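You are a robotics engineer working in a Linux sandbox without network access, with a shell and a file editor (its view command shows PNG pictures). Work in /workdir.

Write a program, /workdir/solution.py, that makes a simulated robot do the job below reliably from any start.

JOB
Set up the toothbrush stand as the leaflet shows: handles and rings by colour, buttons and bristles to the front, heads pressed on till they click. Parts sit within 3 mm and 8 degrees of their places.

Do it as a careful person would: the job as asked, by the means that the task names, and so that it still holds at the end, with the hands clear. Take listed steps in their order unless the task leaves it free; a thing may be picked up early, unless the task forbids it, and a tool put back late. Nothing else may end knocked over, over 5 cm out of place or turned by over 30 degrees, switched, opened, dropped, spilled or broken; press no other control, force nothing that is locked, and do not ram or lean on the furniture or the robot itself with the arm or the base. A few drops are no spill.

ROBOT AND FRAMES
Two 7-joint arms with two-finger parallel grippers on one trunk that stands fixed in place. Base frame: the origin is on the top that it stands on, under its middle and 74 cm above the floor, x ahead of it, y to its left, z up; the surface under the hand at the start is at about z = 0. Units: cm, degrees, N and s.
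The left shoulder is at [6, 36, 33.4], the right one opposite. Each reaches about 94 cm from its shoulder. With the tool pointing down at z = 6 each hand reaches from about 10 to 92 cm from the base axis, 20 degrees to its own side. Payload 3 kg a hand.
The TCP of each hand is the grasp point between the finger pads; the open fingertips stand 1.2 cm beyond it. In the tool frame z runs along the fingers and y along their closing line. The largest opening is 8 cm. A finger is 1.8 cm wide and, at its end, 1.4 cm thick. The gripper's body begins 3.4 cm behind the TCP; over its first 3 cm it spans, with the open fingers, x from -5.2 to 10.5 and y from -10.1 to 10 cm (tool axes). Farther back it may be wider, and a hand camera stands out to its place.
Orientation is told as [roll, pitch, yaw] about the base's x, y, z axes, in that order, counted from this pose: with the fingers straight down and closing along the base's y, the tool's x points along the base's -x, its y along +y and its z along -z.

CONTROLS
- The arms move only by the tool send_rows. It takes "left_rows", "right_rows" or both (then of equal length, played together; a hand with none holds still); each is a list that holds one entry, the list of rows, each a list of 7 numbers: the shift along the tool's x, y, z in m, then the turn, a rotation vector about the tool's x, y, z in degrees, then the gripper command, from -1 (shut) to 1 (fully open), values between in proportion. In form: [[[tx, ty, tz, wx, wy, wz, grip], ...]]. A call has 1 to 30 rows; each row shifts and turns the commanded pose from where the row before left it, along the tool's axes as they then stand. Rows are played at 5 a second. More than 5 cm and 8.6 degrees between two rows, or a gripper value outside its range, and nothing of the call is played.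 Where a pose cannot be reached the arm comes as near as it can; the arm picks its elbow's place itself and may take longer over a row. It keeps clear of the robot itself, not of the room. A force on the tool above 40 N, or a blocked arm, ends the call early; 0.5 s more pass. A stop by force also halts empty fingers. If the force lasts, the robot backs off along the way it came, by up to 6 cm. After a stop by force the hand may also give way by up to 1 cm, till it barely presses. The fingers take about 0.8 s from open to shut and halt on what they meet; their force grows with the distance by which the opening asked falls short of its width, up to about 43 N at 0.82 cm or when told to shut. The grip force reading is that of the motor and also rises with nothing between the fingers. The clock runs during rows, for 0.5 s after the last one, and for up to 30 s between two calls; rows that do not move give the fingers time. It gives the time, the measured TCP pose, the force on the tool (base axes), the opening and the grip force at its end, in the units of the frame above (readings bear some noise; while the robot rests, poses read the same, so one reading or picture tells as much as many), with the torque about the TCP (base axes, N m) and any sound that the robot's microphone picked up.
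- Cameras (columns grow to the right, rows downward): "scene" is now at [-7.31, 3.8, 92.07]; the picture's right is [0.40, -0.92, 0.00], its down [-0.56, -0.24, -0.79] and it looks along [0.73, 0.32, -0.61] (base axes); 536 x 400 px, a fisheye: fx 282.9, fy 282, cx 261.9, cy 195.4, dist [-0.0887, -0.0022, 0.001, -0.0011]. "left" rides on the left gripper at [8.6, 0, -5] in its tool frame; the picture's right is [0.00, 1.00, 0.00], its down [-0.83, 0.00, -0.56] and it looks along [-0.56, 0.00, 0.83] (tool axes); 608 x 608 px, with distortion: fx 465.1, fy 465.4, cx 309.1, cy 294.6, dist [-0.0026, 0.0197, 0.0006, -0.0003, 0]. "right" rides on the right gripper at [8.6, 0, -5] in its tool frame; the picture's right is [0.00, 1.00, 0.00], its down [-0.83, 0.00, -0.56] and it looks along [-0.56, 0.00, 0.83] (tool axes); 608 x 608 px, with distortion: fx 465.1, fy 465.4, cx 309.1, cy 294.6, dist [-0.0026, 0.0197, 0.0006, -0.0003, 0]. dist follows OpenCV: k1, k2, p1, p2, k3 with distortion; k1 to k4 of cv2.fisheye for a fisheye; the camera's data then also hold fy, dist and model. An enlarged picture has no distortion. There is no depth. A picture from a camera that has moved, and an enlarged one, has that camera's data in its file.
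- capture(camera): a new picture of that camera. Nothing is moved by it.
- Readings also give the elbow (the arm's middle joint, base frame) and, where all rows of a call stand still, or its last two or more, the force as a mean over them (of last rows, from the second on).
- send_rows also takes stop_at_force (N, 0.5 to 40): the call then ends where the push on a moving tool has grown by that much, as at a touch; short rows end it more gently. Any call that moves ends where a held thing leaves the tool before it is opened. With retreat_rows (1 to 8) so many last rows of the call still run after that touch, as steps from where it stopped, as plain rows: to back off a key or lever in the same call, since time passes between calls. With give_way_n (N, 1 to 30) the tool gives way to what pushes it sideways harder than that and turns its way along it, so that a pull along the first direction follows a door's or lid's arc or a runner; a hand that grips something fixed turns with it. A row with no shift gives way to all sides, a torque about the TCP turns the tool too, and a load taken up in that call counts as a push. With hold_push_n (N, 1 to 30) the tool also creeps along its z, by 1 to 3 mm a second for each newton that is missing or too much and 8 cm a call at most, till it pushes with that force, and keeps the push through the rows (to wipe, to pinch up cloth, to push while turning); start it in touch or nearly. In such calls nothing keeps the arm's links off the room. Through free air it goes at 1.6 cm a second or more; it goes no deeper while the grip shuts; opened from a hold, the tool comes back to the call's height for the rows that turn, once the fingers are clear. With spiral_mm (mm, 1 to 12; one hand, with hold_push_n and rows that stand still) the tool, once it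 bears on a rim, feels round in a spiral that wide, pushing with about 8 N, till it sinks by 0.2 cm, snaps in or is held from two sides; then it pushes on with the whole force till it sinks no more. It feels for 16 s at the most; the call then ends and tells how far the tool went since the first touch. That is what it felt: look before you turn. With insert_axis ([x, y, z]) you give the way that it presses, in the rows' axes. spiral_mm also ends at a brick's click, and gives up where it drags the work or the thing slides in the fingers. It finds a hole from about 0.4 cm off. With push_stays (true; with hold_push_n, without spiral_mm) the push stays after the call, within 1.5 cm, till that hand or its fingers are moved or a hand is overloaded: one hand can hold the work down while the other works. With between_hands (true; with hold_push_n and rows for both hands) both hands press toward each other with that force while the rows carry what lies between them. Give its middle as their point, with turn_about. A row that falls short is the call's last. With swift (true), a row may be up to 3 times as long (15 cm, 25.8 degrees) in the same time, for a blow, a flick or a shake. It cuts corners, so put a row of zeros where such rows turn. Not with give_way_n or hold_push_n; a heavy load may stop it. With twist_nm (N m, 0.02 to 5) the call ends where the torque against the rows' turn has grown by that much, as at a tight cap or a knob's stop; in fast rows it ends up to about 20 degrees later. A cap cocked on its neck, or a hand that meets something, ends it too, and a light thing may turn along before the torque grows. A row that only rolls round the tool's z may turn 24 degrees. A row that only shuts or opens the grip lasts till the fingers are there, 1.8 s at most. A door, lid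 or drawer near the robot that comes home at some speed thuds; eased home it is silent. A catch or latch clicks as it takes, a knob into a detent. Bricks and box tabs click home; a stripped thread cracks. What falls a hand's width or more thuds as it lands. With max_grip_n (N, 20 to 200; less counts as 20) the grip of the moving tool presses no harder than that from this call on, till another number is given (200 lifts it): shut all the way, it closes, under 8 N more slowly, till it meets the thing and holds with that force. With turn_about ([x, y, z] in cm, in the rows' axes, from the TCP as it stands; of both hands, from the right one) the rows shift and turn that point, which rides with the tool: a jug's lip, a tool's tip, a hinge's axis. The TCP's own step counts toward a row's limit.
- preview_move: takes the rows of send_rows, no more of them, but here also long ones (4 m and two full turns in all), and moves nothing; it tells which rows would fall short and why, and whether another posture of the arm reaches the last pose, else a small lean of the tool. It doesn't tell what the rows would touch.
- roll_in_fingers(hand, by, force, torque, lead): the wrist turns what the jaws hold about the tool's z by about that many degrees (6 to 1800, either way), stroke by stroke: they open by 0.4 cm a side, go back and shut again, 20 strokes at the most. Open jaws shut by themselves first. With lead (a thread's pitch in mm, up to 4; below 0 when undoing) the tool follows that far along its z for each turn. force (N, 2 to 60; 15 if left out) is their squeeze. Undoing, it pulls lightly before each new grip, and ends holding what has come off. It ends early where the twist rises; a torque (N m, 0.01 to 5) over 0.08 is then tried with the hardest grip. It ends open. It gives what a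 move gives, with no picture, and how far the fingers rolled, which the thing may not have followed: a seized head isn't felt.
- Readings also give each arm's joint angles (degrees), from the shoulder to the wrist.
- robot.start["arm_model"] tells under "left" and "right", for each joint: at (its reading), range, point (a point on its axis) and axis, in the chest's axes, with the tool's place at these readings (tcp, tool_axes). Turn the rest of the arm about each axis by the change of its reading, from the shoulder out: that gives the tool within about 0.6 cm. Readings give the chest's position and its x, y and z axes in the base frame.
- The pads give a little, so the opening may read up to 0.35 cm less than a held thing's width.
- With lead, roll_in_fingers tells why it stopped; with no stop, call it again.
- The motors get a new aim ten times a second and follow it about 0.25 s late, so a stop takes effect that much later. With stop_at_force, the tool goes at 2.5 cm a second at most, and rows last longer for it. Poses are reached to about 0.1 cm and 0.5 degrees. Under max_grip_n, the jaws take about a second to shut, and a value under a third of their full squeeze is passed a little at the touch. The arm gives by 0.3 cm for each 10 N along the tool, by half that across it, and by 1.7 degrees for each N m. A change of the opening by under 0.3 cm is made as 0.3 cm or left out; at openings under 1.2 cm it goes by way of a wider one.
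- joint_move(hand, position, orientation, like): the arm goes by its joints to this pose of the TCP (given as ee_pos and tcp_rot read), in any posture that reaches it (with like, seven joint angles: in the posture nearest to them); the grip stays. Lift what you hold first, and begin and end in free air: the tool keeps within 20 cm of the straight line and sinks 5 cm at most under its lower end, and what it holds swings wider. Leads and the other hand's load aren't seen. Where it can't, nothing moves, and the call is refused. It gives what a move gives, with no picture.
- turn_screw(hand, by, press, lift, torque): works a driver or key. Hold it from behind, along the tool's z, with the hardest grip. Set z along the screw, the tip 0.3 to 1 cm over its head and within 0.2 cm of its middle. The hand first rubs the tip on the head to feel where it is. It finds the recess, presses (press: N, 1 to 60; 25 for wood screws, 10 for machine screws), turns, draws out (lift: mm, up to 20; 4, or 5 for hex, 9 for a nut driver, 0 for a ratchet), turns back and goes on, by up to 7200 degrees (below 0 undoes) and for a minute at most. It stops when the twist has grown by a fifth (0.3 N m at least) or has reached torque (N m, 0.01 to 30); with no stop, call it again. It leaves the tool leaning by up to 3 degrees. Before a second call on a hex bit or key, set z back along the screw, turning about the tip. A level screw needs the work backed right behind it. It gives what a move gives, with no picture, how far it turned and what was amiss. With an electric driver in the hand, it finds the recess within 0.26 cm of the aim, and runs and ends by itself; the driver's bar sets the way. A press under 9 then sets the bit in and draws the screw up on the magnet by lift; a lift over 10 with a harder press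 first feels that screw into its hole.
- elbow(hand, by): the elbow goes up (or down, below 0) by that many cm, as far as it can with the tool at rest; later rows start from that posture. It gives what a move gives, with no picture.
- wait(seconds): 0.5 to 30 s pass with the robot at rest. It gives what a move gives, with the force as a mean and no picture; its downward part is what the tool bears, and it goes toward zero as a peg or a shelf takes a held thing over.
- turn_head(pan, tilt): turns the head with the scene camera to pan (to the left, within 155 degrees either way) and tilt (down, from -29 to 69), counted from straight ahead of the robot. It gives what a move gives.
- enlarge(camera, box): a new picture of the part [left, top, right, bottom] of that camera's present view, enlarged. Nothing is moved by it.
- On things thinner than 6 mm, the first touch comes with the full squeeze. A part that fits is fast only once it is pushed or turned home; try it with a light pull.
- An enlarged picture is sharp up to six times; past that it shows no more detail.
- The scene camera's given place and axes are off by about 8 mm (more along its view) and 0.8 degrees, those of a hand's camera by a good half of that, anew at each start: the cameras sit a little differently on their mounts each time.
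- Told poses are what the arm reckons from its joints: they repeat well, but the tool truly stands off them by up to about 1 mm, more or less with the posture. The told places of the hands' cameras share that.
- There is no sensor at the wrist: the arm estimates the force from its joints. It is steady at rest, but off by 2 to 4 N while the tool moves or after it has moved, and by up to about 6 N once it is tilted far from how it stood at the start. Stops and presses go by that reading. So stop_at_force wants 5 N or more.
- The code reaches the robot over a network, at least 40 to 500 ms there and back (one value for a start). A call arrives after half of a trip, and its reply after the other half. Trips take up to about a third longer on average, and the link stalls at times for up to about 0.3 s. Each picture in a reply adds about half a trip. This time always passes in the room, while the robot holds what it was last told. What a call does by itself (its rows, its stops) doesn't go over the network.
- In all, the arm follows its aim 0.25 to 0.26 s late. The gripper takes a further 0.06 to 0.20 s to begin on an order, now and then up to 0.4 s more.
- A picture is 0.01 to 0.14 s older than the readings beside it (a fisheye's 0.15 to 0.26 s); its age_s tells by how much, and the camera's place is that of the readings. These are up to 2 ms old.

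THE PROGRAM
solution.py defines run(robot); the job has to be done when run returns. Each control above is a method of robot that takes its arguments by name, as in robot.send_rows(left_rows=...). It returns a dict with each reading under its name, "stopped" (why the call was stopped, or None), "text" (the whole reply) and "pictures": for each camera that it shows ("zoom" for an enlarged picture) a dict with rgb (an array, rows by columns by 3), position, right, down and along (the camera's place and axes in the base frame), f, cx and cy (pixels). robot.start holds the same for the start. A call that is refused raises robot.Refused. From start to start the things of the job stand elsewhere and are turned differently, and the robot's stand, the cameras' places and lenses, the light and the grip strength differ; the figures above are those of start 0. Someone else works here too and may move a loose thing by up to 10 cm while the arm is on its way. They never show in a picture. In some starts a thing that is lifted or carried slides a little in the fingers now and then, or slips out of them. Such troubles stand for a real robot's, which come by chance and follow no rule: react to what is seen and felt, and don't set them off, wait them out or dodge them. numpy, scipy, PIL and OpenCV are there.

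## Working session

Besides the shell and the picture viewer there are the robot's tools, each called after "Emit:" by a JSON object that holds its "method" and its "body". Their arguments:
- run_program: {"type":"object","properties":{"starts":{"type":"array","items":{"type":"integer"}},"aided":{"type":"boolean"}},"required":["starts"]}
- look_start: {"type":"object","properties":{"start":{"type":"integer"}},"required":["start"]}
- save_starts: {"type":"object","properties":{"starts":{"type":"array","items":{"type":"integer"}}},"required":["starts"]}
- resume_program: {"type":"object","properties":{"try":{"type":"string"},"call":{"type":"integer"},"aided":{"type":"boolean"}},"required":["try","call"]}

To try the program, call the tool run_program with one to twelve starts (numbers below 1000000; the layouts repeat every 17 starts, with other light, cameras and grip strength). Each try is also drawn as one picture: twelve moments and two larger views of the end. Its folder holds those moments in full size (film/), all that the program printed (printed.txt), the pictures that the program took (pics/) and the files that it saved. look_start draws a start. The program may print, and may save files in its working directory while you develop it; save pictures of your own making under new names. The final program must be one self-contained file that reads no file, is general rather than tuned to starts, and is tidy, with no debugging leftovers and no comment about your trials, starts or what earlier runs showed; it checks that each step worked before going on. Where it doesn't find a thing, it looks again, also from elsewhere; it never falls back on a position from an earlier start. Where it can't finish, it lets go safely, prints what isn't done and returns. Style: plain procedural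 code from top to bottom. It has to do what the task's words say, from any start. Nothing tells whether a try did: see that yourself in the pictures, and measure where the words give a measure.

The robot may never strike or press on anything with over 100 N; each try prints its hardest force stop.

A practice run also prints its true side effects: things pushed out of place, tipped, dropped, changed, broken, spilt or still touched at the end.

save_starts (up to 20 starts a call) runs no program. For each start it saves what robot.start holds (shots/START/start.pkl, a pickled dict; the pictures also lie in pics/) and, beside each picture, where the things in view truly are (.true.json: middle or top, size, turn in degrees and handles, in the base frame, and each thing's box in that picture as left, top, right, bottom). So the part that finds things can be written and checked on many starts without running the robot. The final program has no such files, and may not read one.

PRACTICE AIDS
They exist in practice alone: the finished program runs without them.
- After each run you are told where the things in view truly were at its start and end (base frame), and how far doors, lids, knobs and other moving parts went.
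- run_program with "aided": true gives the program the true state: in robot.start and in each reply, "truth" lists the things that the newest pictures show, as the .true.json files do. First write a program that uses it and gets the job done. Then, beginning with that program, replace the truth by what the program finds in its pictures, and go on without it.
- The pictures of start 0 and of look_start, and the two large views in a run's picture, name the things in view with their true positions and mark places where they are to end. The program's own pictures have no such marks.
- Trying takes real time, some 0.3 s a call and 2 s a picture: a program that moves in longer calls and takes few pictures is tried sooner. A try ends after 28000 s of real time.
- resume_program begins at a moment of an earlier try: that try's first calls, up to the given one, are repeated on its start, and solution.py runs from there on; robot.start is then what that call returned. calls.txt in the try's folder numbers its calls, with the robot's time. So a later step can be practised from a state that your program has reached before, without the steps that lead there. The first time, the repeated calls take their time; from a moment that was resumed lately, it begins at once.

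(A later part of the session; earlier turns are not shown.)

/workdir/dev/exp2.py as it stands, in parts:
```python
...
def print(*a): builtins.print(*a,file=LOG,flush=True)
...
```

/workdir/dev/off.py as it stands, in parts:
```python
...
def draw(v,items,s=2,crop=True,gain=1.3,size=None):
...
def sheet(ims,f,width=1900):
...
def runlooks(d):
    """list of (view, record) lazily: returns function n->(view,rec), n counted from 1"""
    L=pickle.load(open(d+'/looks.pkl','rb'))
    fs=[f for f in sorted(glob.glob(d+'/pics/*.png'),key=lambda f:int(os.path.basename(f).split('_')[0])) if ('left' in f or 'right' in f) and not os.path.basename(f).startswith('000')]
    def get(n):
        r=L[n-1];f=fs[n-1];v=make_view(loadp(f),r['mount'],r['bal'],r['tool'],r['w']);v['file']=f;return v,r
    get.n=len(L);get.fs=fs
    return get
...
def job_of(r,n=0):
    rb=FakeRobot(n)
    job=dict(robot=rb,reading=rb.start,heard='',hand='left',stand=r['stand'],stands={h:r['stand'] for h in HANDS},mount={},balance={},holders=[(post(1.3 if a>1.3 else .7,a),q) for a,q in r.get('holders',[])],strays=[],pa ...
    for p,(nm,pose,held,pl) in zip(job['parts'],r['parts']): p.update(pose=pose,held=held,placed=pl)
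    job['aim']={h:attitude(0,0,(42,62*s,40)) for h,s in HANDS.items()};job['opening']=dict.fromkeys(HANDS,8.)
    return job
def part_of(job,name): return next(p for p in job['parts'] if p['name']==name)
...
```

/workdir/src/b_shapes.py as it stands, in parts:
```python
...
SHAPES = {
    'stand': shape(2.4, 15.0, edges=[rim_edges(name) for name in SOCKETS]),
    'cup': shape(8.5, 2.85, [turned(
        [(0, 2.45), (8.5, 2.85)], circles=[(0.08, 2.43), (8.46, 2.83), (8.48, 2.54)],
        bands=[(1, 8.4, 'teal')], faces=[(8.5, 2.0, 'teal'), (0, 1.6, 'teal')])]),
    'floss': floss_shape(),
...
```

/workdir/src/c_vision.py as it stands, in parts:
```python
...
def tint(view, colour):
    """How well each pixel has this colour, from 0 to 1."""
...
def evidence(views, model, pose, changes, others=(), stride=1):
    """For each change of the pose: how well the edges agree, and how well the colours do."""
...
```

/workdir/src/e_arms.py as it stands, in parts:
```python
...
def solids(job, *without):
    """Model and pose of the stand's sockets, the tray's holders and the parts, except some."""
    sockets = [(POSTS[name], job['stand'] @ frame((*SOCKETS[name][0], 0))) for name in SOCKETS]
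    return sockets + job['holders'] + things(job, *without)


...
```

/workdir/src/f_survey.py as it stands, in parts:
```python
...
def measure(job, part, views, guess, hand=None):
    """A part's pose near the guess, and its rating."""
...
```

View /workdir/view/f.png

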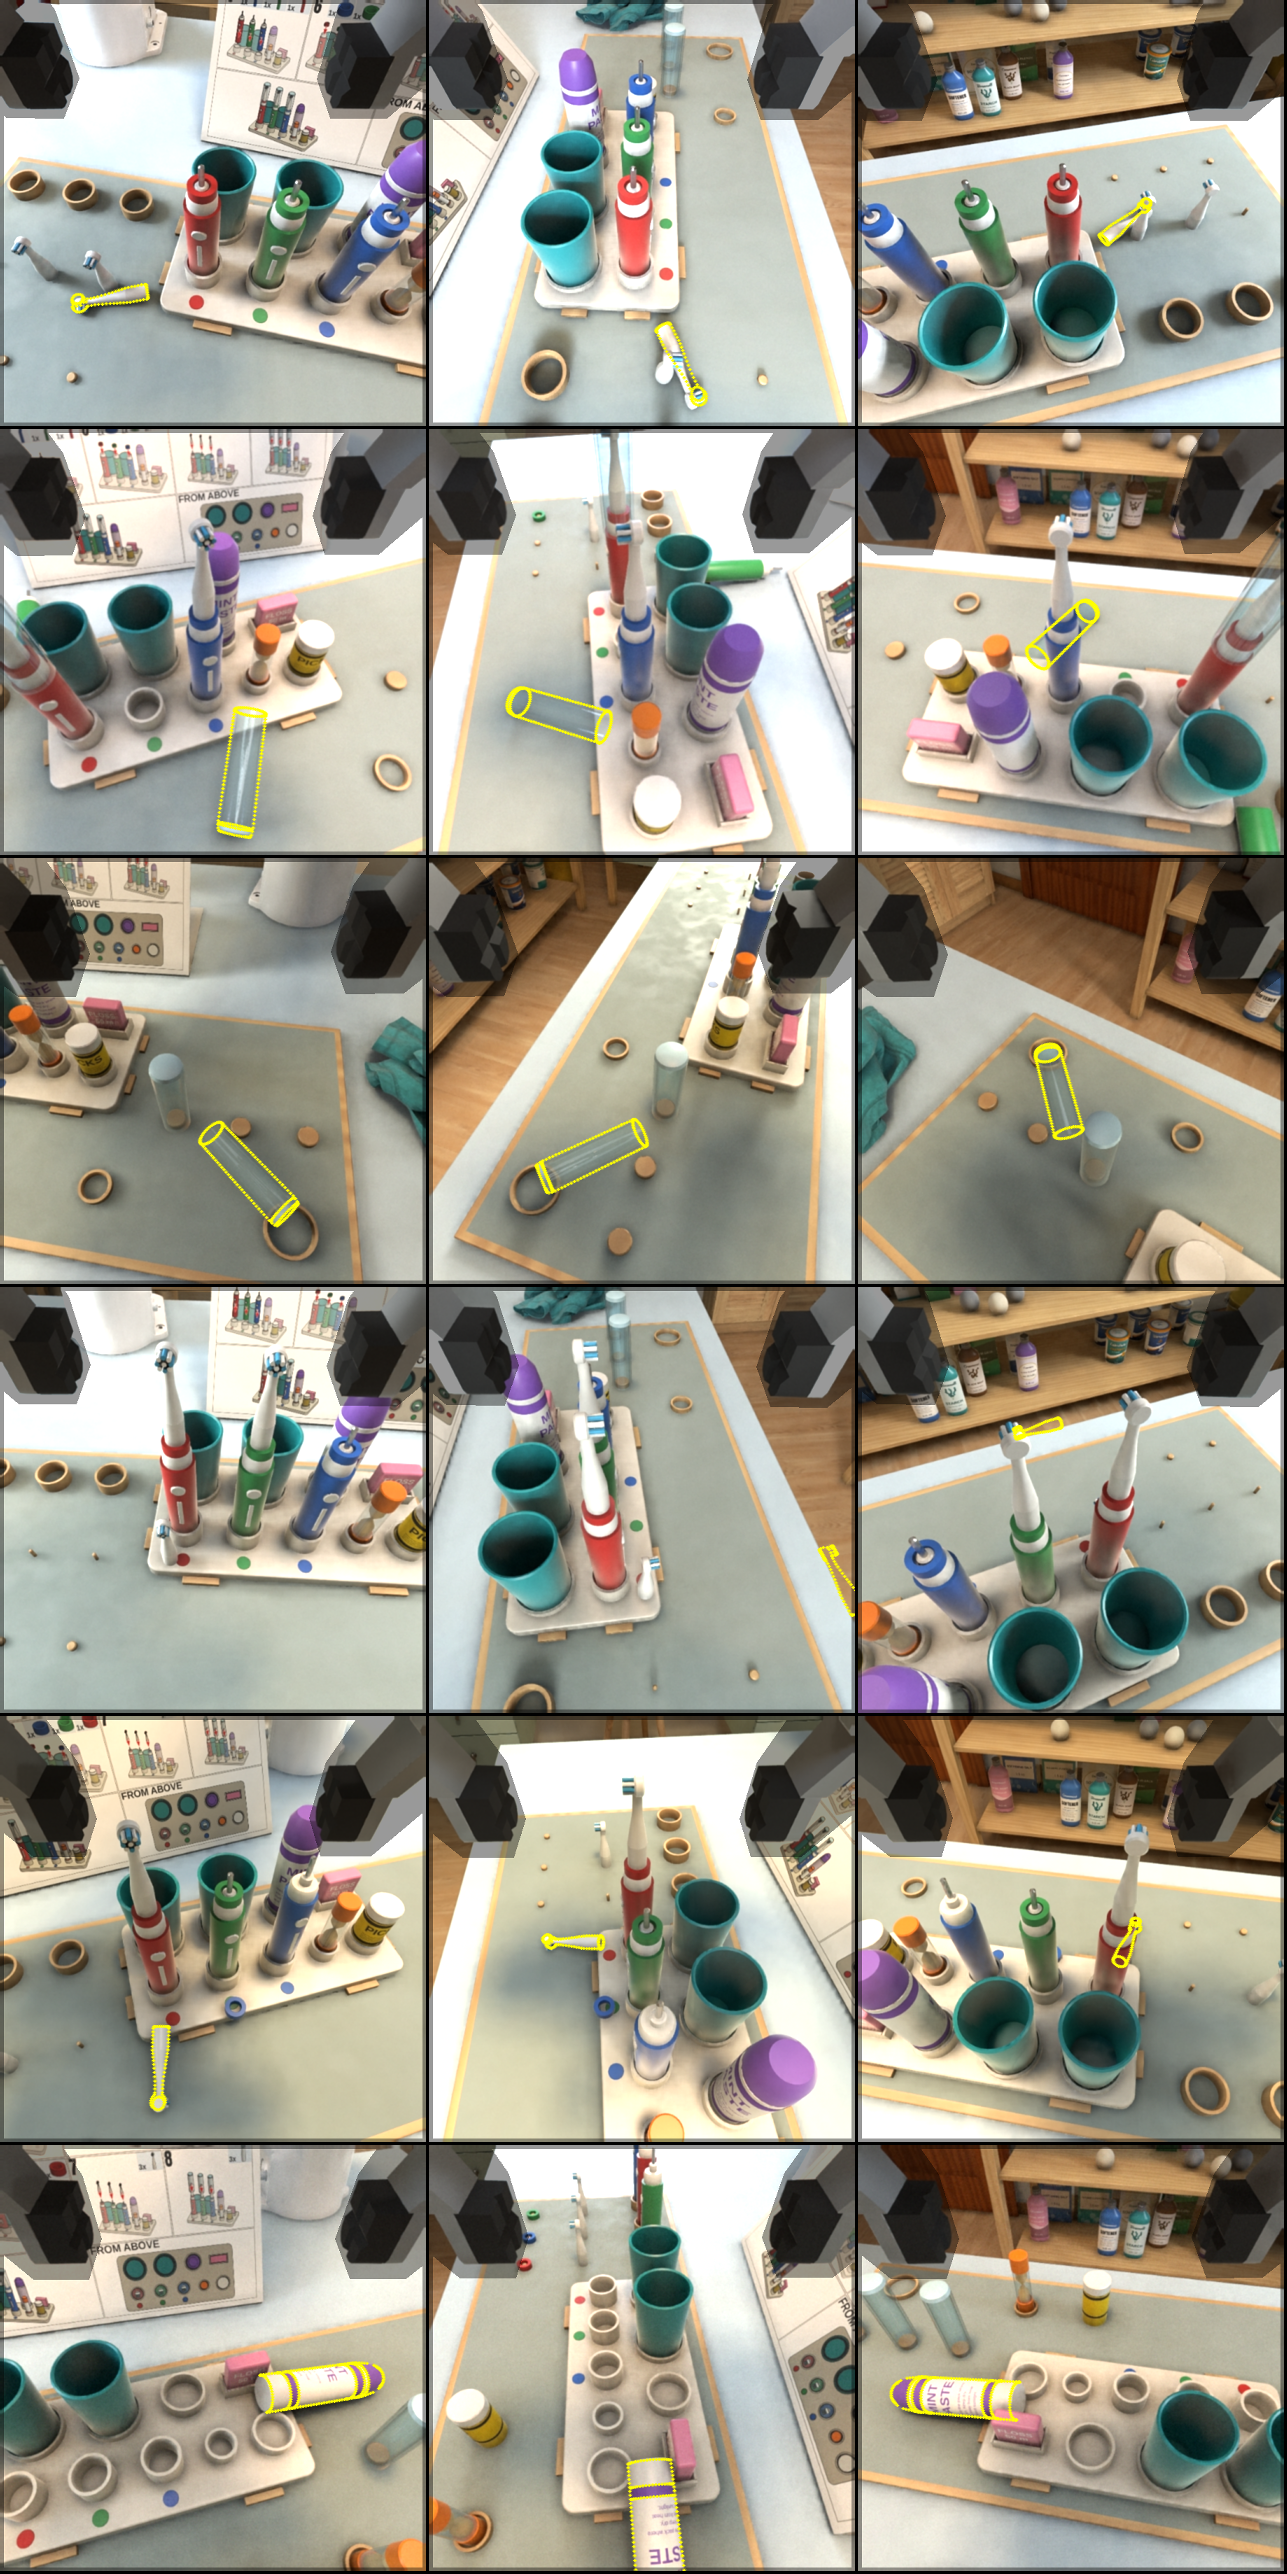

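```bash
cd /workdir; python - <<'E'
exec(open('/workdir/dev/off.py').read())
g=runlooks('runs/018_start208');v,r=g(91);job=job_of(r);p=part_of(job,'green cover');P=p['pose']
P,r=measure(job,p,[v],P);print(r,evidence([v],SHAPES['lying cover'],P,np.eye(4)[None],solids(job,p)),evidence([v],SHAPES['cover'],P,np.eye(4)[None],solids(job,p)))
sheet([draw(v,[(p['model'],P)],s=.8,crop=False),cv2.resize(np.dstack([tint(v,'clear')*255]*3).astype(np.uint8)[::-1,::-1],None,fx=.8,fy=.8)],'view/f.png')
E
```

```text
0.327071815151888 (array([0.51180783]), array([0.319526])) (array([0.48881543]), array([1.]))
```

View /workdir/view/f.png

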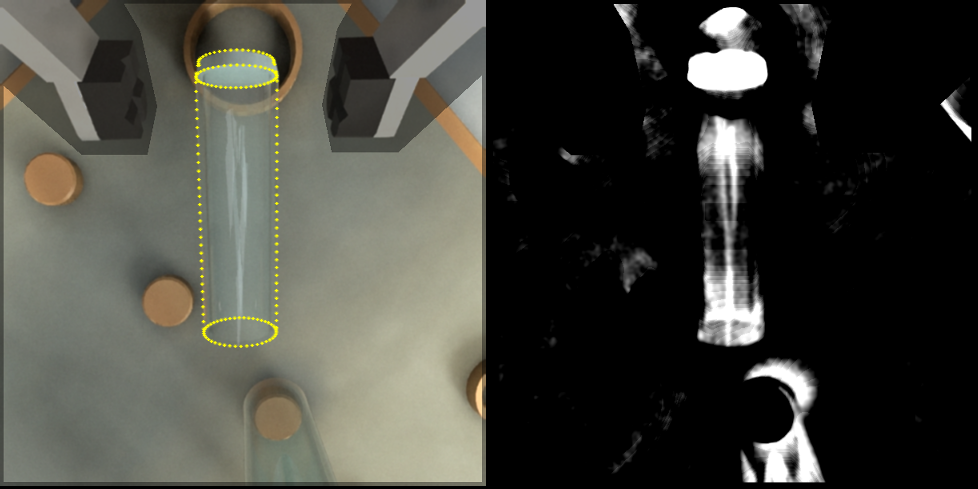

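```bash
cd /workdir && wc -l src/*.py dev/*.py && cat src/a_maths.py src/b_shapes.py
```

```text
    82 src/a_maths.py
   216 src/b_shapes.py
   261 src/c_vision.py
   135 src/d_find.py
   335 src/e_arms.py
   293 src/f_survey.py
   390 src/g_job.py
    32 dev/base.py
    40 dev/cal0.py
    26 dev/cal1.py
    32 dev/collect.py
    35 dev/drop.py
    21 dev/dsum.py
     5 dev/ed.py
    35 dev/exp1.py
    53 dev/exp2.py
    20 dev/geo.py
    10 dev/m180.py
    40 dev/meas.py
    12 dev/mont.py
    71 dev/off.py
    19 dev/reach.py
    27 dev/rect.py
    41 dev/shapefit.py
    22 dev/tfallen.py
    81 dev/trace.py
    14 dev/trecheck.py
    26 dev/tsearch.py
    32 dev/tsurvey.py
  2406 total
"""Sets up the toothbrush stand in the order of its leaflet.

Lengths are in cm and angles in degrees. A pose is a 4 x 4 matrix. The frame of
a part has its origin in the middle of its foot, z along its axis and x to its
front. The frame of the stand lies on its plate, with x to the side of the dots.
"""
import cv2
import numpy as np
from scipy.optimize import least_squares
from scipy.spatial.transform import Rotation

UP = np.array([0.0, 0.0, 1.0])


# ------------------------------------------------------------------ poses

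def frame(origin=(0, 0, 0), turn=(0, 0, 0)):
    """The pose with this origin and this rotation vector."""
    pose = np.eye(4)
    pose[:3, :3] = cv2.Rodrigues(np.radians(np.array(turn, float)))[0]
    pose[:3, 3] = origin
    return pose


def inverse(pose):
    return np.linalg.inv(pose)


def carry(pose, points):
    return np.asarray(points, float) @ pose[:3, :3].T + pose[:3, 3]


def moved(pose, by):
    return frame(by) @ pose


def rotation_of(pose):
    return Rotation.from_matrix(pose[:3, :3]).as_rotvec(degrees=True)


def is_near(pose, other, shift, turn):
    offset = inverse(other) @ pose
    return length(offset[:3, 3]) < shift and length(rotation_of(offset)) < turn


def heading(vector):
    return np.degrees(np.arctan2(vector[1], vector[0]))


def direction(angle):
    return np.array([np.cos(np.radians(angle)), np.sin(np.radians(angle)), 0.0])


def wrap(angle, period=360.0):
    return (angle + period / 2) % period - period / 2


def lean_of(pose):
    return np.degrees(np.arccos(np.clip(pose[2, 2], -1, 1)))


def is_fallen(pose):
    return lean_of(pose) > 35


def length(vectors):
    return np.linalg.norm(vectors, axis=-1)


def unit(vectors):
    return vectors / np.maximum(length(vectors)[..., None], 1e-9)


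def grid(*axes):
    return np.stack(np.meshgrid(*axes, indexing='ij'), -1).reshape(-1, len(axes)).astype(float)


def span(half, step):
    count = int(round(half / step))
    return np.arange(-count, count + 1) * step


# ------------------------------------------------------------------ the kit

def circle(z, radius, centre=(0, 0)):
    """Points and tangents round a level circle."""
    angles = np.linspace(0, 2 * np.pi, int(np.clip(36 * radius, 14, 44)), endpoint=False)
    cos, sin = np.cos(angles), np.sin(angles)
    return np.c_[centre[0] + radius * cos, centre[1] + radius * sin, z + 0 * cos, -sin, cos, 0 * cos]


def line(start, end):
    """Points and tangents along a straight edge."""
    start, end = np.array(start, float), np.array(end, float)
    count = max(2, int(length(end - start) / 0.3))
    points = start + (np.arange(count)[:, None] + 0.5) / count * (end - start)
    return np.c_[points, np.tile(unit(end - start), (count, 1))]


def rectangle(z, half, centre=(0, 0)):
    corners = [(centre[0] + a * half[0], centre[1] + b * half[1], z)
               for a, b in ((1, 1), (-1, 1), (-1, -1), (1, -1))]
    return np.vstack([line(corners[i - 1], corners[i]) for i in range(4)])


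def placed(pose, rows):
    """Rows of a point and a direction, carried by the pose."""
    return np.c_[carry(pose, rows[:, :3]), rows[:, 3:] @ pose[:3, :3].T]


def turned(outline, circles=(), bands=(), faces=(), solid=None, pose=None):
    """A turned body: its outline of (z, radius), its round edges, its coloured bands and end faces."""
    outline = np.array(outline, float)
    sides = np.vstack([line((z0, r0, 0), (z1, r1, 0))
                       for (z0, r0), (z1, r1) in zip(outline, outline[1:]) if z1 - z0 > 0.25])
    angles = np.linspace(0, 2 * np.pi, 12, endpoint=False)
    outward = np.c_[np.cos(angles), np.sin(angles), 0 * angles]
    patches = []
    for low, high, colour in bands:
        for z in line((0, 0, low), (0, 0, high))[::3, 2]:
            patches.append((colour, np.c_[outward * np.interp(z, *outline.T) + z * UP, outward]))
    for z, radius, colour in faces:
        patches.append((colour, np.c_[outward * radius + z * UP, np.tile(UP if z else -UP, (12, 1))]))
    return dict(pose=np.eye(4) if pose is None else pose, patches=patches, outline=outline,
                solid=outline if solid is None else np.array(solid, float),
                sides=np.c_[sides[:, :2], sides[:, 4] / sides[:, 3]],
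                edges=np.vstack([np.zeros((0, 6))] + [circle(*c) for c in circles]))


def shape(height, radius, bodies=(), edges=(), patches=(), box=None):
    """The model of a thing. Edges are points with tangents, patches points with normals, discs points with radii."""
    edges, patches, discs = [np.zeros((0, 6))] + list(edges), list(patches), [np.zeros((0, 4))]
    if box is not None:
        discs.append(grid([0], np.linspace(-1, 1, 4) * (box[1] - box[0]), np.linspace(0, height, 5), [box[0] + 0.1]))
    for body in bodies:
        heights, radii = body['outline'].T
        levels = np.union1d(heights, np.arange(heights[0], heights[-1], 1.5))
        discs.append(np.c_[carry(body['pose'], levels[:, None] * UP), np.interp(levels, heights, radii)])
        edges.append(placed(body['pose'], body['edges']))
        patches += [(colour, placed(body['pose'], rows)) for colour, rows in body['patches']]
    return dict(height=height, radius=radius, bodies=list(bodies), box=box,
                edges=np.vstack(edges), discs=np.vstack(discs),
                patches=np.vstack([np.zeros((0, 6))] + [rows for _, rows in patches]),
                colours=np.array([colour for colour, rows in patches for _ in rows], str))


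def resting(model, lean, upper=0.0):
    """The model's pose on the floor under its middle, leaning toward -x with its side at the heading upper on top."""
    pose = frame(turn=(0, -lean, 0)) @ frame(-UP * model['height'] / 2, -UP * upper)
    if model['box'] is not None:
        lowest = carry(pose, (grid((-1, 1), (-1, 1), (-1, 1)) + UP) * model['box'])[:, 2]
    else:
        lowest = carry(pose, model['discs'][:, :3])[:, 2] - model['discs'][:, 3] * np.sin(np.radians(lean))
    return moved(pose, -UP * lowest.min())


def facing_front(z):
    return frame((0, 0, z), (0, 90, 0))


def handle_shape(colour):
    body = turned([(0, 1.35), (11.2, 1.35), (11.21, 1.15), (12.4, 1.07), (12.41, 0.49), (13.2, 0.44),
                   (13.21, 0.2), (15, 0.18)],
                  circles=[(0.07, 1.34), (11.2, 1.33), (11.2, 1.15), (12.4, 1.0), (13.2, 0.4)],
                  bands=[(1.7, 11, colour)])
    button = placed(facing_front(8.97), circle(1.42, 0.59))
    stripe = [line((1.38, y, 3.7), (1.38, y, 7.3)) for y in (-0.22, 0.22)]
    return shape(15, 1.35, [body], edges=[button] + stripe)


def head_shape():
    stem = turned([(0, 0.72), (1.9, 0.71), (3.4, 0.5), (4.8, 0.33), (5.7, 0.33)], circles=[(0.04, 0.71)])
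    disc = turned([(-0.37, 0.63), (0.2, 0.63), (0.21, 0.5), (0.9, 0.5)], circles=[(-0.37, 0.62), (0.9, 0.48)],
                  pose=facing_front(6.28))
    tufts = [placed(facing_front(6.28) @ frame(turn=UP * angle), line((0.47, 0, 0.25), (0.47, 0, 0.9)))
             for angle in np.arange(22.5, 360, 45)]
    return shape(6.9, 0.7, [stem, disc], edges=tufts)


def ring_shape(colour):
    return shape(0.8, 1.0, [turned([(0, 1.0), (0.8, 1.0)], circles=[(0, 1.0), (0.8, 1.0), (0.8, 0.58)],
                                   bands=[(0.25, 0.85, colour)], faces=[(0.8, 0.8, colour), (0, 0.8, colour)])])


def cover_shape(bands):
    return shape(10.0, 1.45, [turned([(0, 1.45), (9.5, 1.44), (10, 1.33)], [(0, 1.45), (9.52, 1.43), (10, 1.33)], bands,
                                     solid=[(9.5, 1.42), (10, 1.33)])])


def floss_shape():
    sides = [np.c_[grid([0.8 * s], (-1.4, 0, 1.4), (0.7, 1.4, 3.9)), np.tile((s, 0, 0), (9, 1))] for s in (-1, 1)]
    sides += [np.c_[grid([0], [2.1 * s], (0.8, 2.3, 3.8)), np.tile((0, s, 0), (3, 1))] for s in (-1, 1)]
    sides += [np.c_[grid([0], (-1.4, -0.5, 0.5, 1.4), [2.3 + 2.3 * s]), np.tile((0, 0, s), (4, 1))] for s in (-1, 1)]
    return shape(4.6, 2.2, patches=[('pink', rows) for rows in sides], box=np.array([0.79, 2.1, 2.3]))


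COLOURS = ('red', 'green', 'blue')

# Middle on the plate, height of the rim, inner and outer radius (for the floss: half sizes).
SOCKETS = {
    'first cup': ((-3.6, -10.5), 0.8, 2.63, 2.90),
    'second cup': ((-3.6, -3.0), 0.8, 2.63, 2.90),
    'floss': ((-3.6, 10.8), 1.4, (0.97, 2.26), (1.19, 2.49)),
    'pump': ((-3.6, 4.2), 1.6, 1.96, 2.23),
    'pot': ((2.6, 11.5), 1.4, 1.71, 1.98),
    'timer': ((2.6, 6.4), 1.6, 1.21, 1.48),
    'red': ((2.6, -11.0), 2.4, 1.505, 1.77),
    'green': ((2.6, -5.0), 2.4, 1.505, 1.77),
    'blue': ((2.6, 1.0), 2.4, 1.505, 1.77),
}
PLATE_HALF = np.array([7.0, 14.5])
PLATE_HEIGHT = 1.4
TRAY_MIDDLE = np.array([5.5, 0.0])
TRAY_HALF = np.array([15.0, 39.0])
TRAY_HEIGHT = 0.9


def rim_edges(name):
    centre, z, *sizes = SOCKETS[name]
    return np.vstack([(rectangle if name == 'floss' else circle)(z, size, centre) for size in sizes])


def post(height, radius):
    """A solid that takes the room of a socket or a holder."""
    if np.ndim(radius):
        return shape(height, radius[1], box=np.array([*radius, height / 2]))
    return shape(height, radius, [turned([(0, radius), (height, radius)], circles=[(0, radius), (height, radius)])])


POSTS = {name: post(z, outer) for name, (_, z, _, outer) in SOCKETS.items()}

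SHAPES = {
    'stand': shape(2.4, 15.0, edges=[rim_edges(name) for name in SOCKETS]),
    'cup': shape(8.5, 2.85, [turned(
        [(0, 2.45), (8.5, 2.85)], circles=[(0.08, 2.43), (8.46, 2.83), (8.48, 2.54)],
        bands=[(1, 8.4, 'teal')], faces=[(8.5, 2.0, 'teal'), (0, 1.6, 'teal')])]),
    'floss': floss_shape(),
    'pump': shape(13.6, 1.8, [turned(
        [(0, 1.82), (11.05, 1.81), (12.8, 1.57), (13.6, 1.13)],
        circles=[(0.2, 1.79), (2.1, 1.81), (2.95, 1.81), (9.5, 1.81), (10.52, 1.81), (11.03, 1.79), (13.6, 1.1)],
        bands=[(2.2, 2.9, 'purple'), (9.7, 10.4, 'purple'), (11.2, 13.4, 'purple')], faces=[(13.6, 0.6, 'purple')])]),
    'pot': shape(6.4, 1.6, [turned(
        [(0, 1.56), (5.2, 1.56), (5.21, 1.6), (6.4, 1.6)],
        circles=[(0.12, 1.54), (1.61, 1.57), (1.94, 1.57), (4.6, 1.57), (4.96, 1.57), (5.2, 1.6), (6.34, 1.59)],
        bands=[(0.4, 1.4, 'yellow'), (2.0, 3.2, 'yellow')], faces=[(0, 1.0, 'yellow')])]),
    'timer': shape(8.6, 1.05, [
        turned([(0, 1.05), (1.9, 1.05)], circles=[(0.05, 1.03), (1.88, 1.03)],
               bands=[(1.0, 1.9, 'orange')], faces=[(0, 0.6, 'orange')]),
        turned([(1.9, 0.7), (3.2, 0.68), (4.3, 0.1), (5.4, 0.68), (6.7, 0.7)]),
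        turned([(6.7, 1.01), (8.6, 1.03)], circles=[(6.7, 1.01), (8.56, 1.03)],
               bands=[(6.9, 8.5, 'orange')], faces=[(8.6, 0.6, 'orange')])]),
    'head': head_shape(),
    'cover': cover_shape([]),
    'lying cover': cover_shape([(1, 10, 'clear')]),
    **{colour + ' handle': handle_shape(colour) for colour in COLOURS},
    **{colour + ' ring': ring_shape(colour) for colour in COLOURS},
}

FITTINGS = shape(2.4, 40.0, edges=[
    SHAPES['stand']['edges'], SHAPES['stand']['edges'] * (1, 1, 0, 1, 1, 1),
    rectangle(0, PLATE_HALF), rectangle(-PLATE_HEIGHT, PLATE_HALF),
    *(rectangle(-PLATE_HEIGHT, TRAY_HALF + beyond, TRAY_MIDDLE) for beyond in (-0.8, 0)),
    rectangle(-PLATE_HEIGHT - TRAY_HEIGHT, TRAY_HALF, TRAY_MIDDLE)])

BRISTLES = dict(SHAPES['head'], bodies=SHAPES['head']['bodies'][1:],
                edges=SHAPES['head']['edges'][SHAPES['head']['edges'][:, 2] > 5])

# Hue, its tolerance, and the least saturation, in a picture where the plate has PLATE_TINT.
HUES = {
    'red': (4, 12, 0.36), 'orange': (25, 9, 0.58), 'yellow': (48, 11, 0.52), 'green': (122, 28, 0.24),
    'teal': (174, 18, 0.27), 'blue': (218, 15, 0.24), 'purple': (272, 26, 0.25), 'pink': (347, 15, 0.22),
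}
PLATE_TINT = np.array([1.066, 1.016, 0.918])

# Height and radius of the rings and pegs that hold parts on the tray.
HOLDERS = {'handle': (1.3, 1.85), 'pump': (1.3, 2.3), 'timer': (1.0, 1.55),
           'ring': (0.7, 0.4), 'head': (1.2, 0.2), 'cover': (0.7, 1.15)}

# For each kind: heights at which it may be gripped (the best first), its width there, how far it
# slides into or onto its place, and the height of that place on the handle that carries it.
KINDS = {
    'cup': dict(grips=(7.0, 7.6), width=5.65, entry=0.8),
    'floss': dict(grips=(3.5, 3.8), width=4.2, entry=1.4),
    'pump': dict(grips=(10.9,), width=3.6, entry=1.6),
    'pot': dict(grips=(5.3, 5.9), width=3.2, entry=1.4),
    'timer': dict(grips=(7.6, 8.1), width=2.1, entry=1.6),
    'handle': dict(grips=(11.85,), width=2.7, entry=2.4),
    'ring': dict(grips=(1.35,), width=2.0, entry=2.6, seat=12.4),
    'head': dict(grips=(3.9,), width=1.25, entry=1.8, seat=13.2),
    'cover': dict(grips=(8.4, 9.3), width=2.9, entry=8.9, seat=11.2),
}

# The leaflet's steps: the part's kind and the socket that it goes into or above.
STEPS = ([('cup', 'first cup'), ('cup', 'second cup')]
         + [(kind, kind) for kind in ('floss', 'pump', 'pot', 'timer')]
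         + [(kind, colour) for kind in ('handle', 'ring', 'head', 'cover') for colour in COLOURS])
```

```bash
cd /workdir && cat src/e_arms.py
```

```text
# ------------------------------------------------------------------ the arms

HANDS = {'left': 1, 'right': -1}
FLIP = frame(turn=(180, 0, 0))
WRIST_MIDDLE = -45
ARM_GIVE = 0.035  # cm for each N along the tool


def tool_pose(job, hand):
    turn = Rotation.from_euler('xyz', job['reading'][hand + '_tcp_rot'], degrees=True).as_rotvec(degrees=True)
    return frame(job['reading'][hand + '_ee_pos'], turn) @ frame(turn=(0, 180, 0))


def opening_of(job, hand):
    return job['reading'][hand + '_grip_width']


def attitude(side, tilt=0.0, origin=(0, 0, 0)):
    """The tool pointing down, its camera toward the heading side and lowered by tilt."""
    return frame(origin, UP * side) @ frame(turn=(0, tilt, 0)) @ FLIP


def shoulder(hand):
    return np.array([6.0, 36.0 * HANDS[hand], 0.0])


def bearing(hand, point):
    """The heading of a point from the hand's shoulder."""
    return heading(point - shoulder(hand))


def range_of(hand, point):
    """The level distance of a point from the hand's shoulder."""
    return length((point - shoulder(hand))[:2])


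def wrist_angle(hand, pose):
    """The last joint's rough angle at this pose of the tool."""
    side = heading((pose[0, 0] - pose[1, 1], pose[1, 0] + pose[0, 1]))
    return wrap(HANDS[hand] * (side - 180 - bearing(hand, pose[:3, 3])) - WRIST_MIDDLE) + WRIST_MIDDLE


def side_at(hand, point, wrist):
    """The side on which the camera is when the hand is over the point with this wrist angle."""
    return bearing(hand, point) + 180 + HANDS[hand] * wrist


def split_turn(hand, pose):
    """The camera's side, unwound as the wrist has to take it, and the tool's lean."""
    side = side_at(hand, pose[:3, 3], wrist_angle(hand, pose))
    return side, rotation_of(frame(turn=-UP * side) @ pose @ FLIP)


def path(hand, start, end, step, turn=8.0):
    """Poses on the way from start to end, which bends round the shoulder and turns as the wrist can."""
    first, last = (np.r_[bearing(hand, pose[:3, 3]), range_of(hand, pose[:3, 3]), pose[2, 3], side, lean]
                   for pose in (start, end) for side, lean in [split_turn(hand, pose)])
    change = last - first
    way = length([np.radians(change[0]) * max(first[1], last[1]), *change[1:3]])
    count = max(way / step, (abs(change[3]) + length(change[4:])) / turn)
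    return [frame(shoulder(hand) + radius * direction(angle) + z * UP, UP * side) @ frame(turn=lean) @ FLIP
            for angle, radius, z, side, *lean in np.linspace(first, last, int(count) + 2)[1:]]


def rows_along(start, poses, opening):
    steps = [inverse(before) @ after for before, after in zip([start] + poses, poses)]
    grip = float(np.clip(opening / 4 - 1, -1, 1))
    return [[*(step[:3, 3] / 100).tolist(), *rotation_of(step).tolist(), grip] for step in steps]


def play(job, hand, poses, **options):
    """Leads the hand through the poses. Gives None, or why it did not get there."""
    for first in range(0, len(poses), 30):
        stretch = poses[first:first + 30]
        rows = rows_along(job['aim'][hand], stretch, job['opening'][hand])
        job['reading'] = job['robot'].send_rows(**{hand + '_rows': [rows]}, **options)
        job['heard'] += str(job['reading'].get('heard', ''))
        job['aim'][hand] = stretch[-1]
        stopped = job['reading']['stopped']
        if not stopped and 'hold_push_n' not in options and not is_near(tool_pose(job, hand), stretch[-1], 0.8, 4):
            job['reading'] = job['robot'].wait(seconds=0.5)
            stopped = None if is_near(tool_pose(job, hand), stretch[-1], 0.8, 4) else 'the arm fell short'
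        if stopped:
            job['aim'][hand] = tool_pose(job, hand)
            return stopped
    return None


def move(job, hand, target, step=4.0, **options):
    """Moves the tool straight to the target and lets it settle. Gives None, or why it was stopped."""
    return play(job, hand, path(hand, job['aim'][hand], target, step) + [target], **options)


def move_exactly(job, hand, target, step=4.0):
    """As move, in free air, and again from where the tool truly is if it ends beside the target."""
    for _ in range(3):
        stopped = move(job, hand, target, step)
        if stopped or is_near(tool_pose(job, hand), target, 0.13, 0.7):
            return stopped
        job['aim'][hand] = tool_pose(job, hand)
    return None if is_near(tool_pose(job, hand), target, 0.4, 2) else 'the pose was not reached'


def set_fingers(job, hand, opening):
    job['opening'][hand] = min(opening, 8.0)
    return play(job, hand, [job['aim'][hand]] * 3)


def look(job, hand):
    picture = job['robot'].capture(camera=hand)['pictures'][hand]
    return make_view(picture, job['mount'].get(hand), job['balance'].get(hand, 1.0),
                     tool_pose(job, hand), opening_of(job, hand))


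def posture(job, hand, pose):
    """The joints' angles, places and axes at this pose of the tool, with the elbow up; None near a joint's limit."""
    model, reading = job['robot'].start['arm_model'][hand], job['reading']
    chest, tool = frame(reading['chest position']), frame(model['tcp'])
    chest[:3, :3], tool[:3, :3] = np.transpose(reading['chest axes']), np.transpose(model['tool_axes'])
    joints = np.array(model['at'])
    joints[0] -= HANDS[hand] * (bearing(hand, pose[:3, 3]) - bearing(hand, tool[:3, 3]))
    joints[6] = wrist_angle(hand, pose)
    for _ in range(40):
        chain, points, axes = chest, [], []
        for point, axis, angle in zip(np.array(model['point']), np.array(model['axis']), joints - model['at']):
            points.append(carry(chain, point))
            axes.append(chain[:3, :3] @ axis)
            chain = chain @ frame(point, axis * angle) @ frame(-point)
        now = chain @ tool
        miss = np.r_[pose[:3, 3] - now[:3, 3], 30 * np.radians(rotation_of(pose @ inverse(now)))]
        if length(miss) < 0.2:
            low, high = np.transpose(model['range'])
            room = np.minimum(joints - low, high - joints)
            return (joints, points, axes) if (room > (10, 10, 10, 7, 10, 10, 22)).all() else None
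        slopes = np.c_[np.cross(axes, now[:3, 3] - points), 30 * np.array(axes)].T
        step = np.linalg.solve(slopes.T @ slopes + np.diag((9, 9, 900, 9, 9, 9, 9)), slopes.T @ miss)
        joints += np.degrees(step) * min(1, 0.3 / abs(step).max())
    return None


def is_easy(job, hand, stations):
    """Whether the arm can take these poses well within its joints' limits, with its wrist and forearm clear of things.

    The forearm bulges to one side at the wrist, and swings about the tool when the arm moves its elbow.
    """
    columns = obstacles(job)
    for pose in stations:
        arm = posture(job, hand, pose) if abs(wrist_angle(hand, pose) - WRIST_MIDDLE) < 143 else None
        if arm is None:
            return False
        wrist, axes = arm[1][5], arm[2][4:6]
        forearm = wrist + grid((0, -8, -16), (0, 4, 8)) @ axes
        swings = changes_of(np.outer((-30, 0, 30), (0, 0, 0, 0, 0, 1)), pose)
        if min(distance_to(columns, carry(swing, forearm)) for swing in swings) < 6:
            return False
        if lean_of(pose @ FLIP) > 37 and needed_rise(job, wrist[None], columns, 8) > 0:
            return False
    return True


def straighten(job, hand):
    """Brings the elbow back up if it has wandered round the shoulder, from where the joints soon meet their limits."""
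    if abs(job['reading'][hand + '_joint angles'][2]) < 50:
        return
    lift(job, hand)
    place = job['aim'][hand][:3, 3]
    pose = attitude(side_at(hand, place, WRIST_MIDDLE), 0, place)
    arm = posture(job, hand, pose)
    if arm is not None and not move(job, hand, pose):
        try:
            job['reading'] = job['robot'].joint_move(hand=hand, position=job['reading'][hand + '_ee_pos'],
                                                     orientation=job['reading'][hand + '_tcp_rot'], like=arm[0].tolist())
        except job['robot'].Refused:
            job['reading'] = job['robot'].elbow(hand=hand, by=20)
        job['aim'][hand] = tool_pose(job, hand)


def in_reach(job, hand, stations):
    """Whether the robot finds that the hand can go through these poses, with the other hand parked."""
    take_turn(job, hand)
    if job['opening'][hand] > 0:
        straighten(job, hand)
    poses = [job['aim'][hand]]
    for station in stations:
        poses += path(hand, poses[-1], station, 25, 45)
    rows = rows_along(poses[0], poses[1:31], job['opening'][hand])
    return 'short' not in job['robot'].preview_move(**{hand + '_rows': [rows]})['text']


# ------------------------------------------------------------------ keeping clear

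def hand_points(opening):
    """Points on the gripper and its camera, in the tool's frame."""
    finger = [(x, opening / 2 + y, z) for x in (-0.9, 0, 0.9)
              for y, z in ((0, 1.25), (0.7, 1.25), (1.4, 1.25), (1.5, -0.4), (2.1, -1.2), (2.7, -2))]
    return np.vstack([finger, np.multiply(finger, (1, -1, 1)),
                      grid(span(1.9, 0.95), span(10.1, 1.01), [-3.4]),
                      grid((-2.45, 2.45), span(10.1, 1.01), [-5.7]), grid((-3, 3), span(10.1, 1.01), [-8]),
                      grid((-5.2, -4, -2.8), span(1.7, 0.85), (-4.2, -8.2)),
                      grid((7.3, 8.5, 9.7, 11), span(1.7, 0.85), (-4.7, -8.3)),
                      grid((3, 4, 5, 6), span(1.7, 0.85), [-7]),
                      circle(-11, 4.6)[:, :3], circle(-16, 4.6)[:, :3]])


def columns_of(model, pose):
    """Upright columns (x, y, top, radius) that hold the thing."""
    centres, radii = carry(pose, model['discs'][:, :3]), model['discs'][:, 3]
    return np.c_[centres[:, :2], centres[:, 2] + radii * np.sin(np.radians(lean_of(pose))), radii]


def things(job, *without):
    """Model and pose of each part whose place is known, except some."""
    return [(part['model'], part['pose']) for part in job['parts']
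            if part['pose'] is not None and not any(part is each for each in without)]


def solids(job, *without):
    """Model and pose of the stand's sockets, the tray's holders and the parts, except some."""
    sockets = [(POSTS[name], job['stand'] @ frame((*SOCKETS[name][0], 0))) for name in SOCKETS]
    return sockets + job['holders'] + things(job, *without)


def obstacles(job, *without):
    return np.vstack([columns_of(*each) for each in solids(job, *without)])


def floor_level(stand, points):
    """The height of the plate, the tray or the table under the points."""
    local = carry(inverse(stand), points)[..., :2]
    return (stand[2, 3] - PLATE_HEIGHT * (abs(local) > PLATE_HALF).any(-1)
            - TRAY_HEIGHT * (abs(local - TRAY_MIDDLE) > TRAY_HALF).any(-1))


def ground_clearance(job, points):
    return (points[:, 2] - floor_level(job['stand'], points)).min()


def off_tray(job, points):
    """How far the points lie beyond the tray's rim."""
    return (abs(carry(inverse(job['stand']), points)[..., :2] - TRAY_MIDDLE) - TRAY_HALF).max(-1)


def surroundings(job, points):
    """How high unknown things may stand at the points: they rise round the tray and round parts that rolled off it."""
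    away = off_tray(job, points)
    for place in job['strays']:
        away = np.minimum(away, length(points[:, :2] - place[:2]) - 10)
    return np.minimum(2.5 * (away - 4), 27)


def distance_to(columns, points):
    beside = np.maximum(length(points[:, None, :2] - columns[:, :2]) - columns[:, 3], 0)
    return np.hypot(beside, np.maximum(points[:, None, 2] - columns[:, 2], 0)).min()


def clearance(job, points, columns):
    """How far the points keep from the columns, and from whatever may stand round the tray."""
    surround = np.maximum((points[:, 2] - surroundings(job, points)) / 2.7, points[:, 2] - 27)
    return min(distance_to(columns, points), surround.min())


def needed_rise(job, points, columns, margin):
    """How far the points have to rise to pass over everything by the margin."""
    near = length(points[:, None, :2] - columns[:, :2]) < columns[:, 3] + margin
    tops = np.max([(near * columns[:, 2]).max(1), surroundings(job, points), floor_level(job['stand'], points)], axis=0)
    return (tops + margin - points[:, 2]).max()


def travel(job, hand, target, load=None):
    """Goes to the target over everything on the way. A load, a part in the hand, is kept as low as that allows."""
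    start, margin, step = job['aim'][hand], 2.5, 3.4
    points = np.vstack([hand_points(opening_of(job, hand)), circle(-17, 10)[:, :3], circle(-17, 15)[:, :3]])
    if load is not None:
        discs = load['model']['discs']
        rims = np.vstack([discs[:, :3] + discs[:, 3:] * direction(angle) for angle in range(0, 360, 45)])
        points, margin, step = np.vstack([points, carry(load['held'], rims)]), 2.0, 2.2
    columns = obstacles(job, load)
    stations = [start] + path(hand, start, moved(target, UP * (start[2, 3] - target[2, 3])), step)
    rises = np.array([needed_rise(job, carry(pose, points), columns, margin) for pose in stations])
    rises[0] = max(rises[0], 0)
    last = slice(None) if load is None else -1
    rises[last] = np.maximum(rises[last], target[2, 3] - start[2, 3])
    index = np.arange(len(rises))
    rises = (rises - step * abs(index[:, None] - index)).max(1)
    rises = np.minimum(np.maximum.accumulate(rises), np.maximum.accumulate(rises[::-1])[::-1])
    stations = [moved(pose, UP * rise) for pose, rise in zip(stations, rises)]
    return ((rises[0] > 0.05 and move(job, hand, stations[0], 1.4 * step)) or play(job, hand, stations[1:] + stations[-1:])
            or move_exactly(job, hand, target, 1.4 * step))


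def lift(job, hand):
    """Lifts the hand above everything."""
    aim = job['aim'][hand]
    if aim[2, 3] < 39:
        move(job, hand, moved(aim, UP * (40 - aim[2, 3])))


def park(job, hand):
    """Lifts the hand and takes it out to its own side."""
    place = np.array([46, 68 * HANDS[hand], 40])
    if length(job['aim'][hand][:3, 3] - place) > 3:
        lift(job, hand)
        wrist = np.clip(wrist_angle(hand, job['aim'][hand]), WRIST_MIDDLE - 60, WRIST_MIDDLE + 60)
        move(job, hand, attitude(side_at(hand, place, wrist), 0, place))


def take_turn(job, hand):
    """Clears the way for this hand by parking the other."""
    park(job, 'right' if hand == 'left' else 'left')


def viewpoint(point, side, tilt, height):
    """The tool's pose at this height from which its camera, on that side, has the point in full view."""
    camera = carry(attitude(0, tilt, UP * height), (8.6, 0, -5))
    ahead = (camera[2] - point[2]) * np.tan(np.radians(25 + tilt)) - camera[0]
    return attitude(side, tilt, np.r_[point[:2], height] + ahead * direction(side))


def look_at(job, hand, point, side, tilt=0.0, height=26.0):
    """A view of the point from that side, or from as near to it as the arm can go; None if it can't."""
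    columns, points = obstacles(job), hand_points(opening_of(job, hand))
    for turn in (0, 20, -20, 40, -40, 60, -60):
        poses = (viewpoint(point, side + turn, tilt, level) for level in np.arange(height, height + 16, 2))
        pose = next((each for each in poses if clearance(job, carry(each, points), columns) > 2.5), None)
        if pose is not None and is_easy(job, hand, [pose]) and in_reach(job, hand, [pose]):
            return None if travel(job, hand, pose) else look(job, hand)
    return None


def look_from(job, hand, point, sides, height):
    """Views of the point from those of these sides that the arm can get to."""
    views = [look_at(job, hand, point, side, height=height) for side in sides]
    return [view for view in views if view is not None]
```

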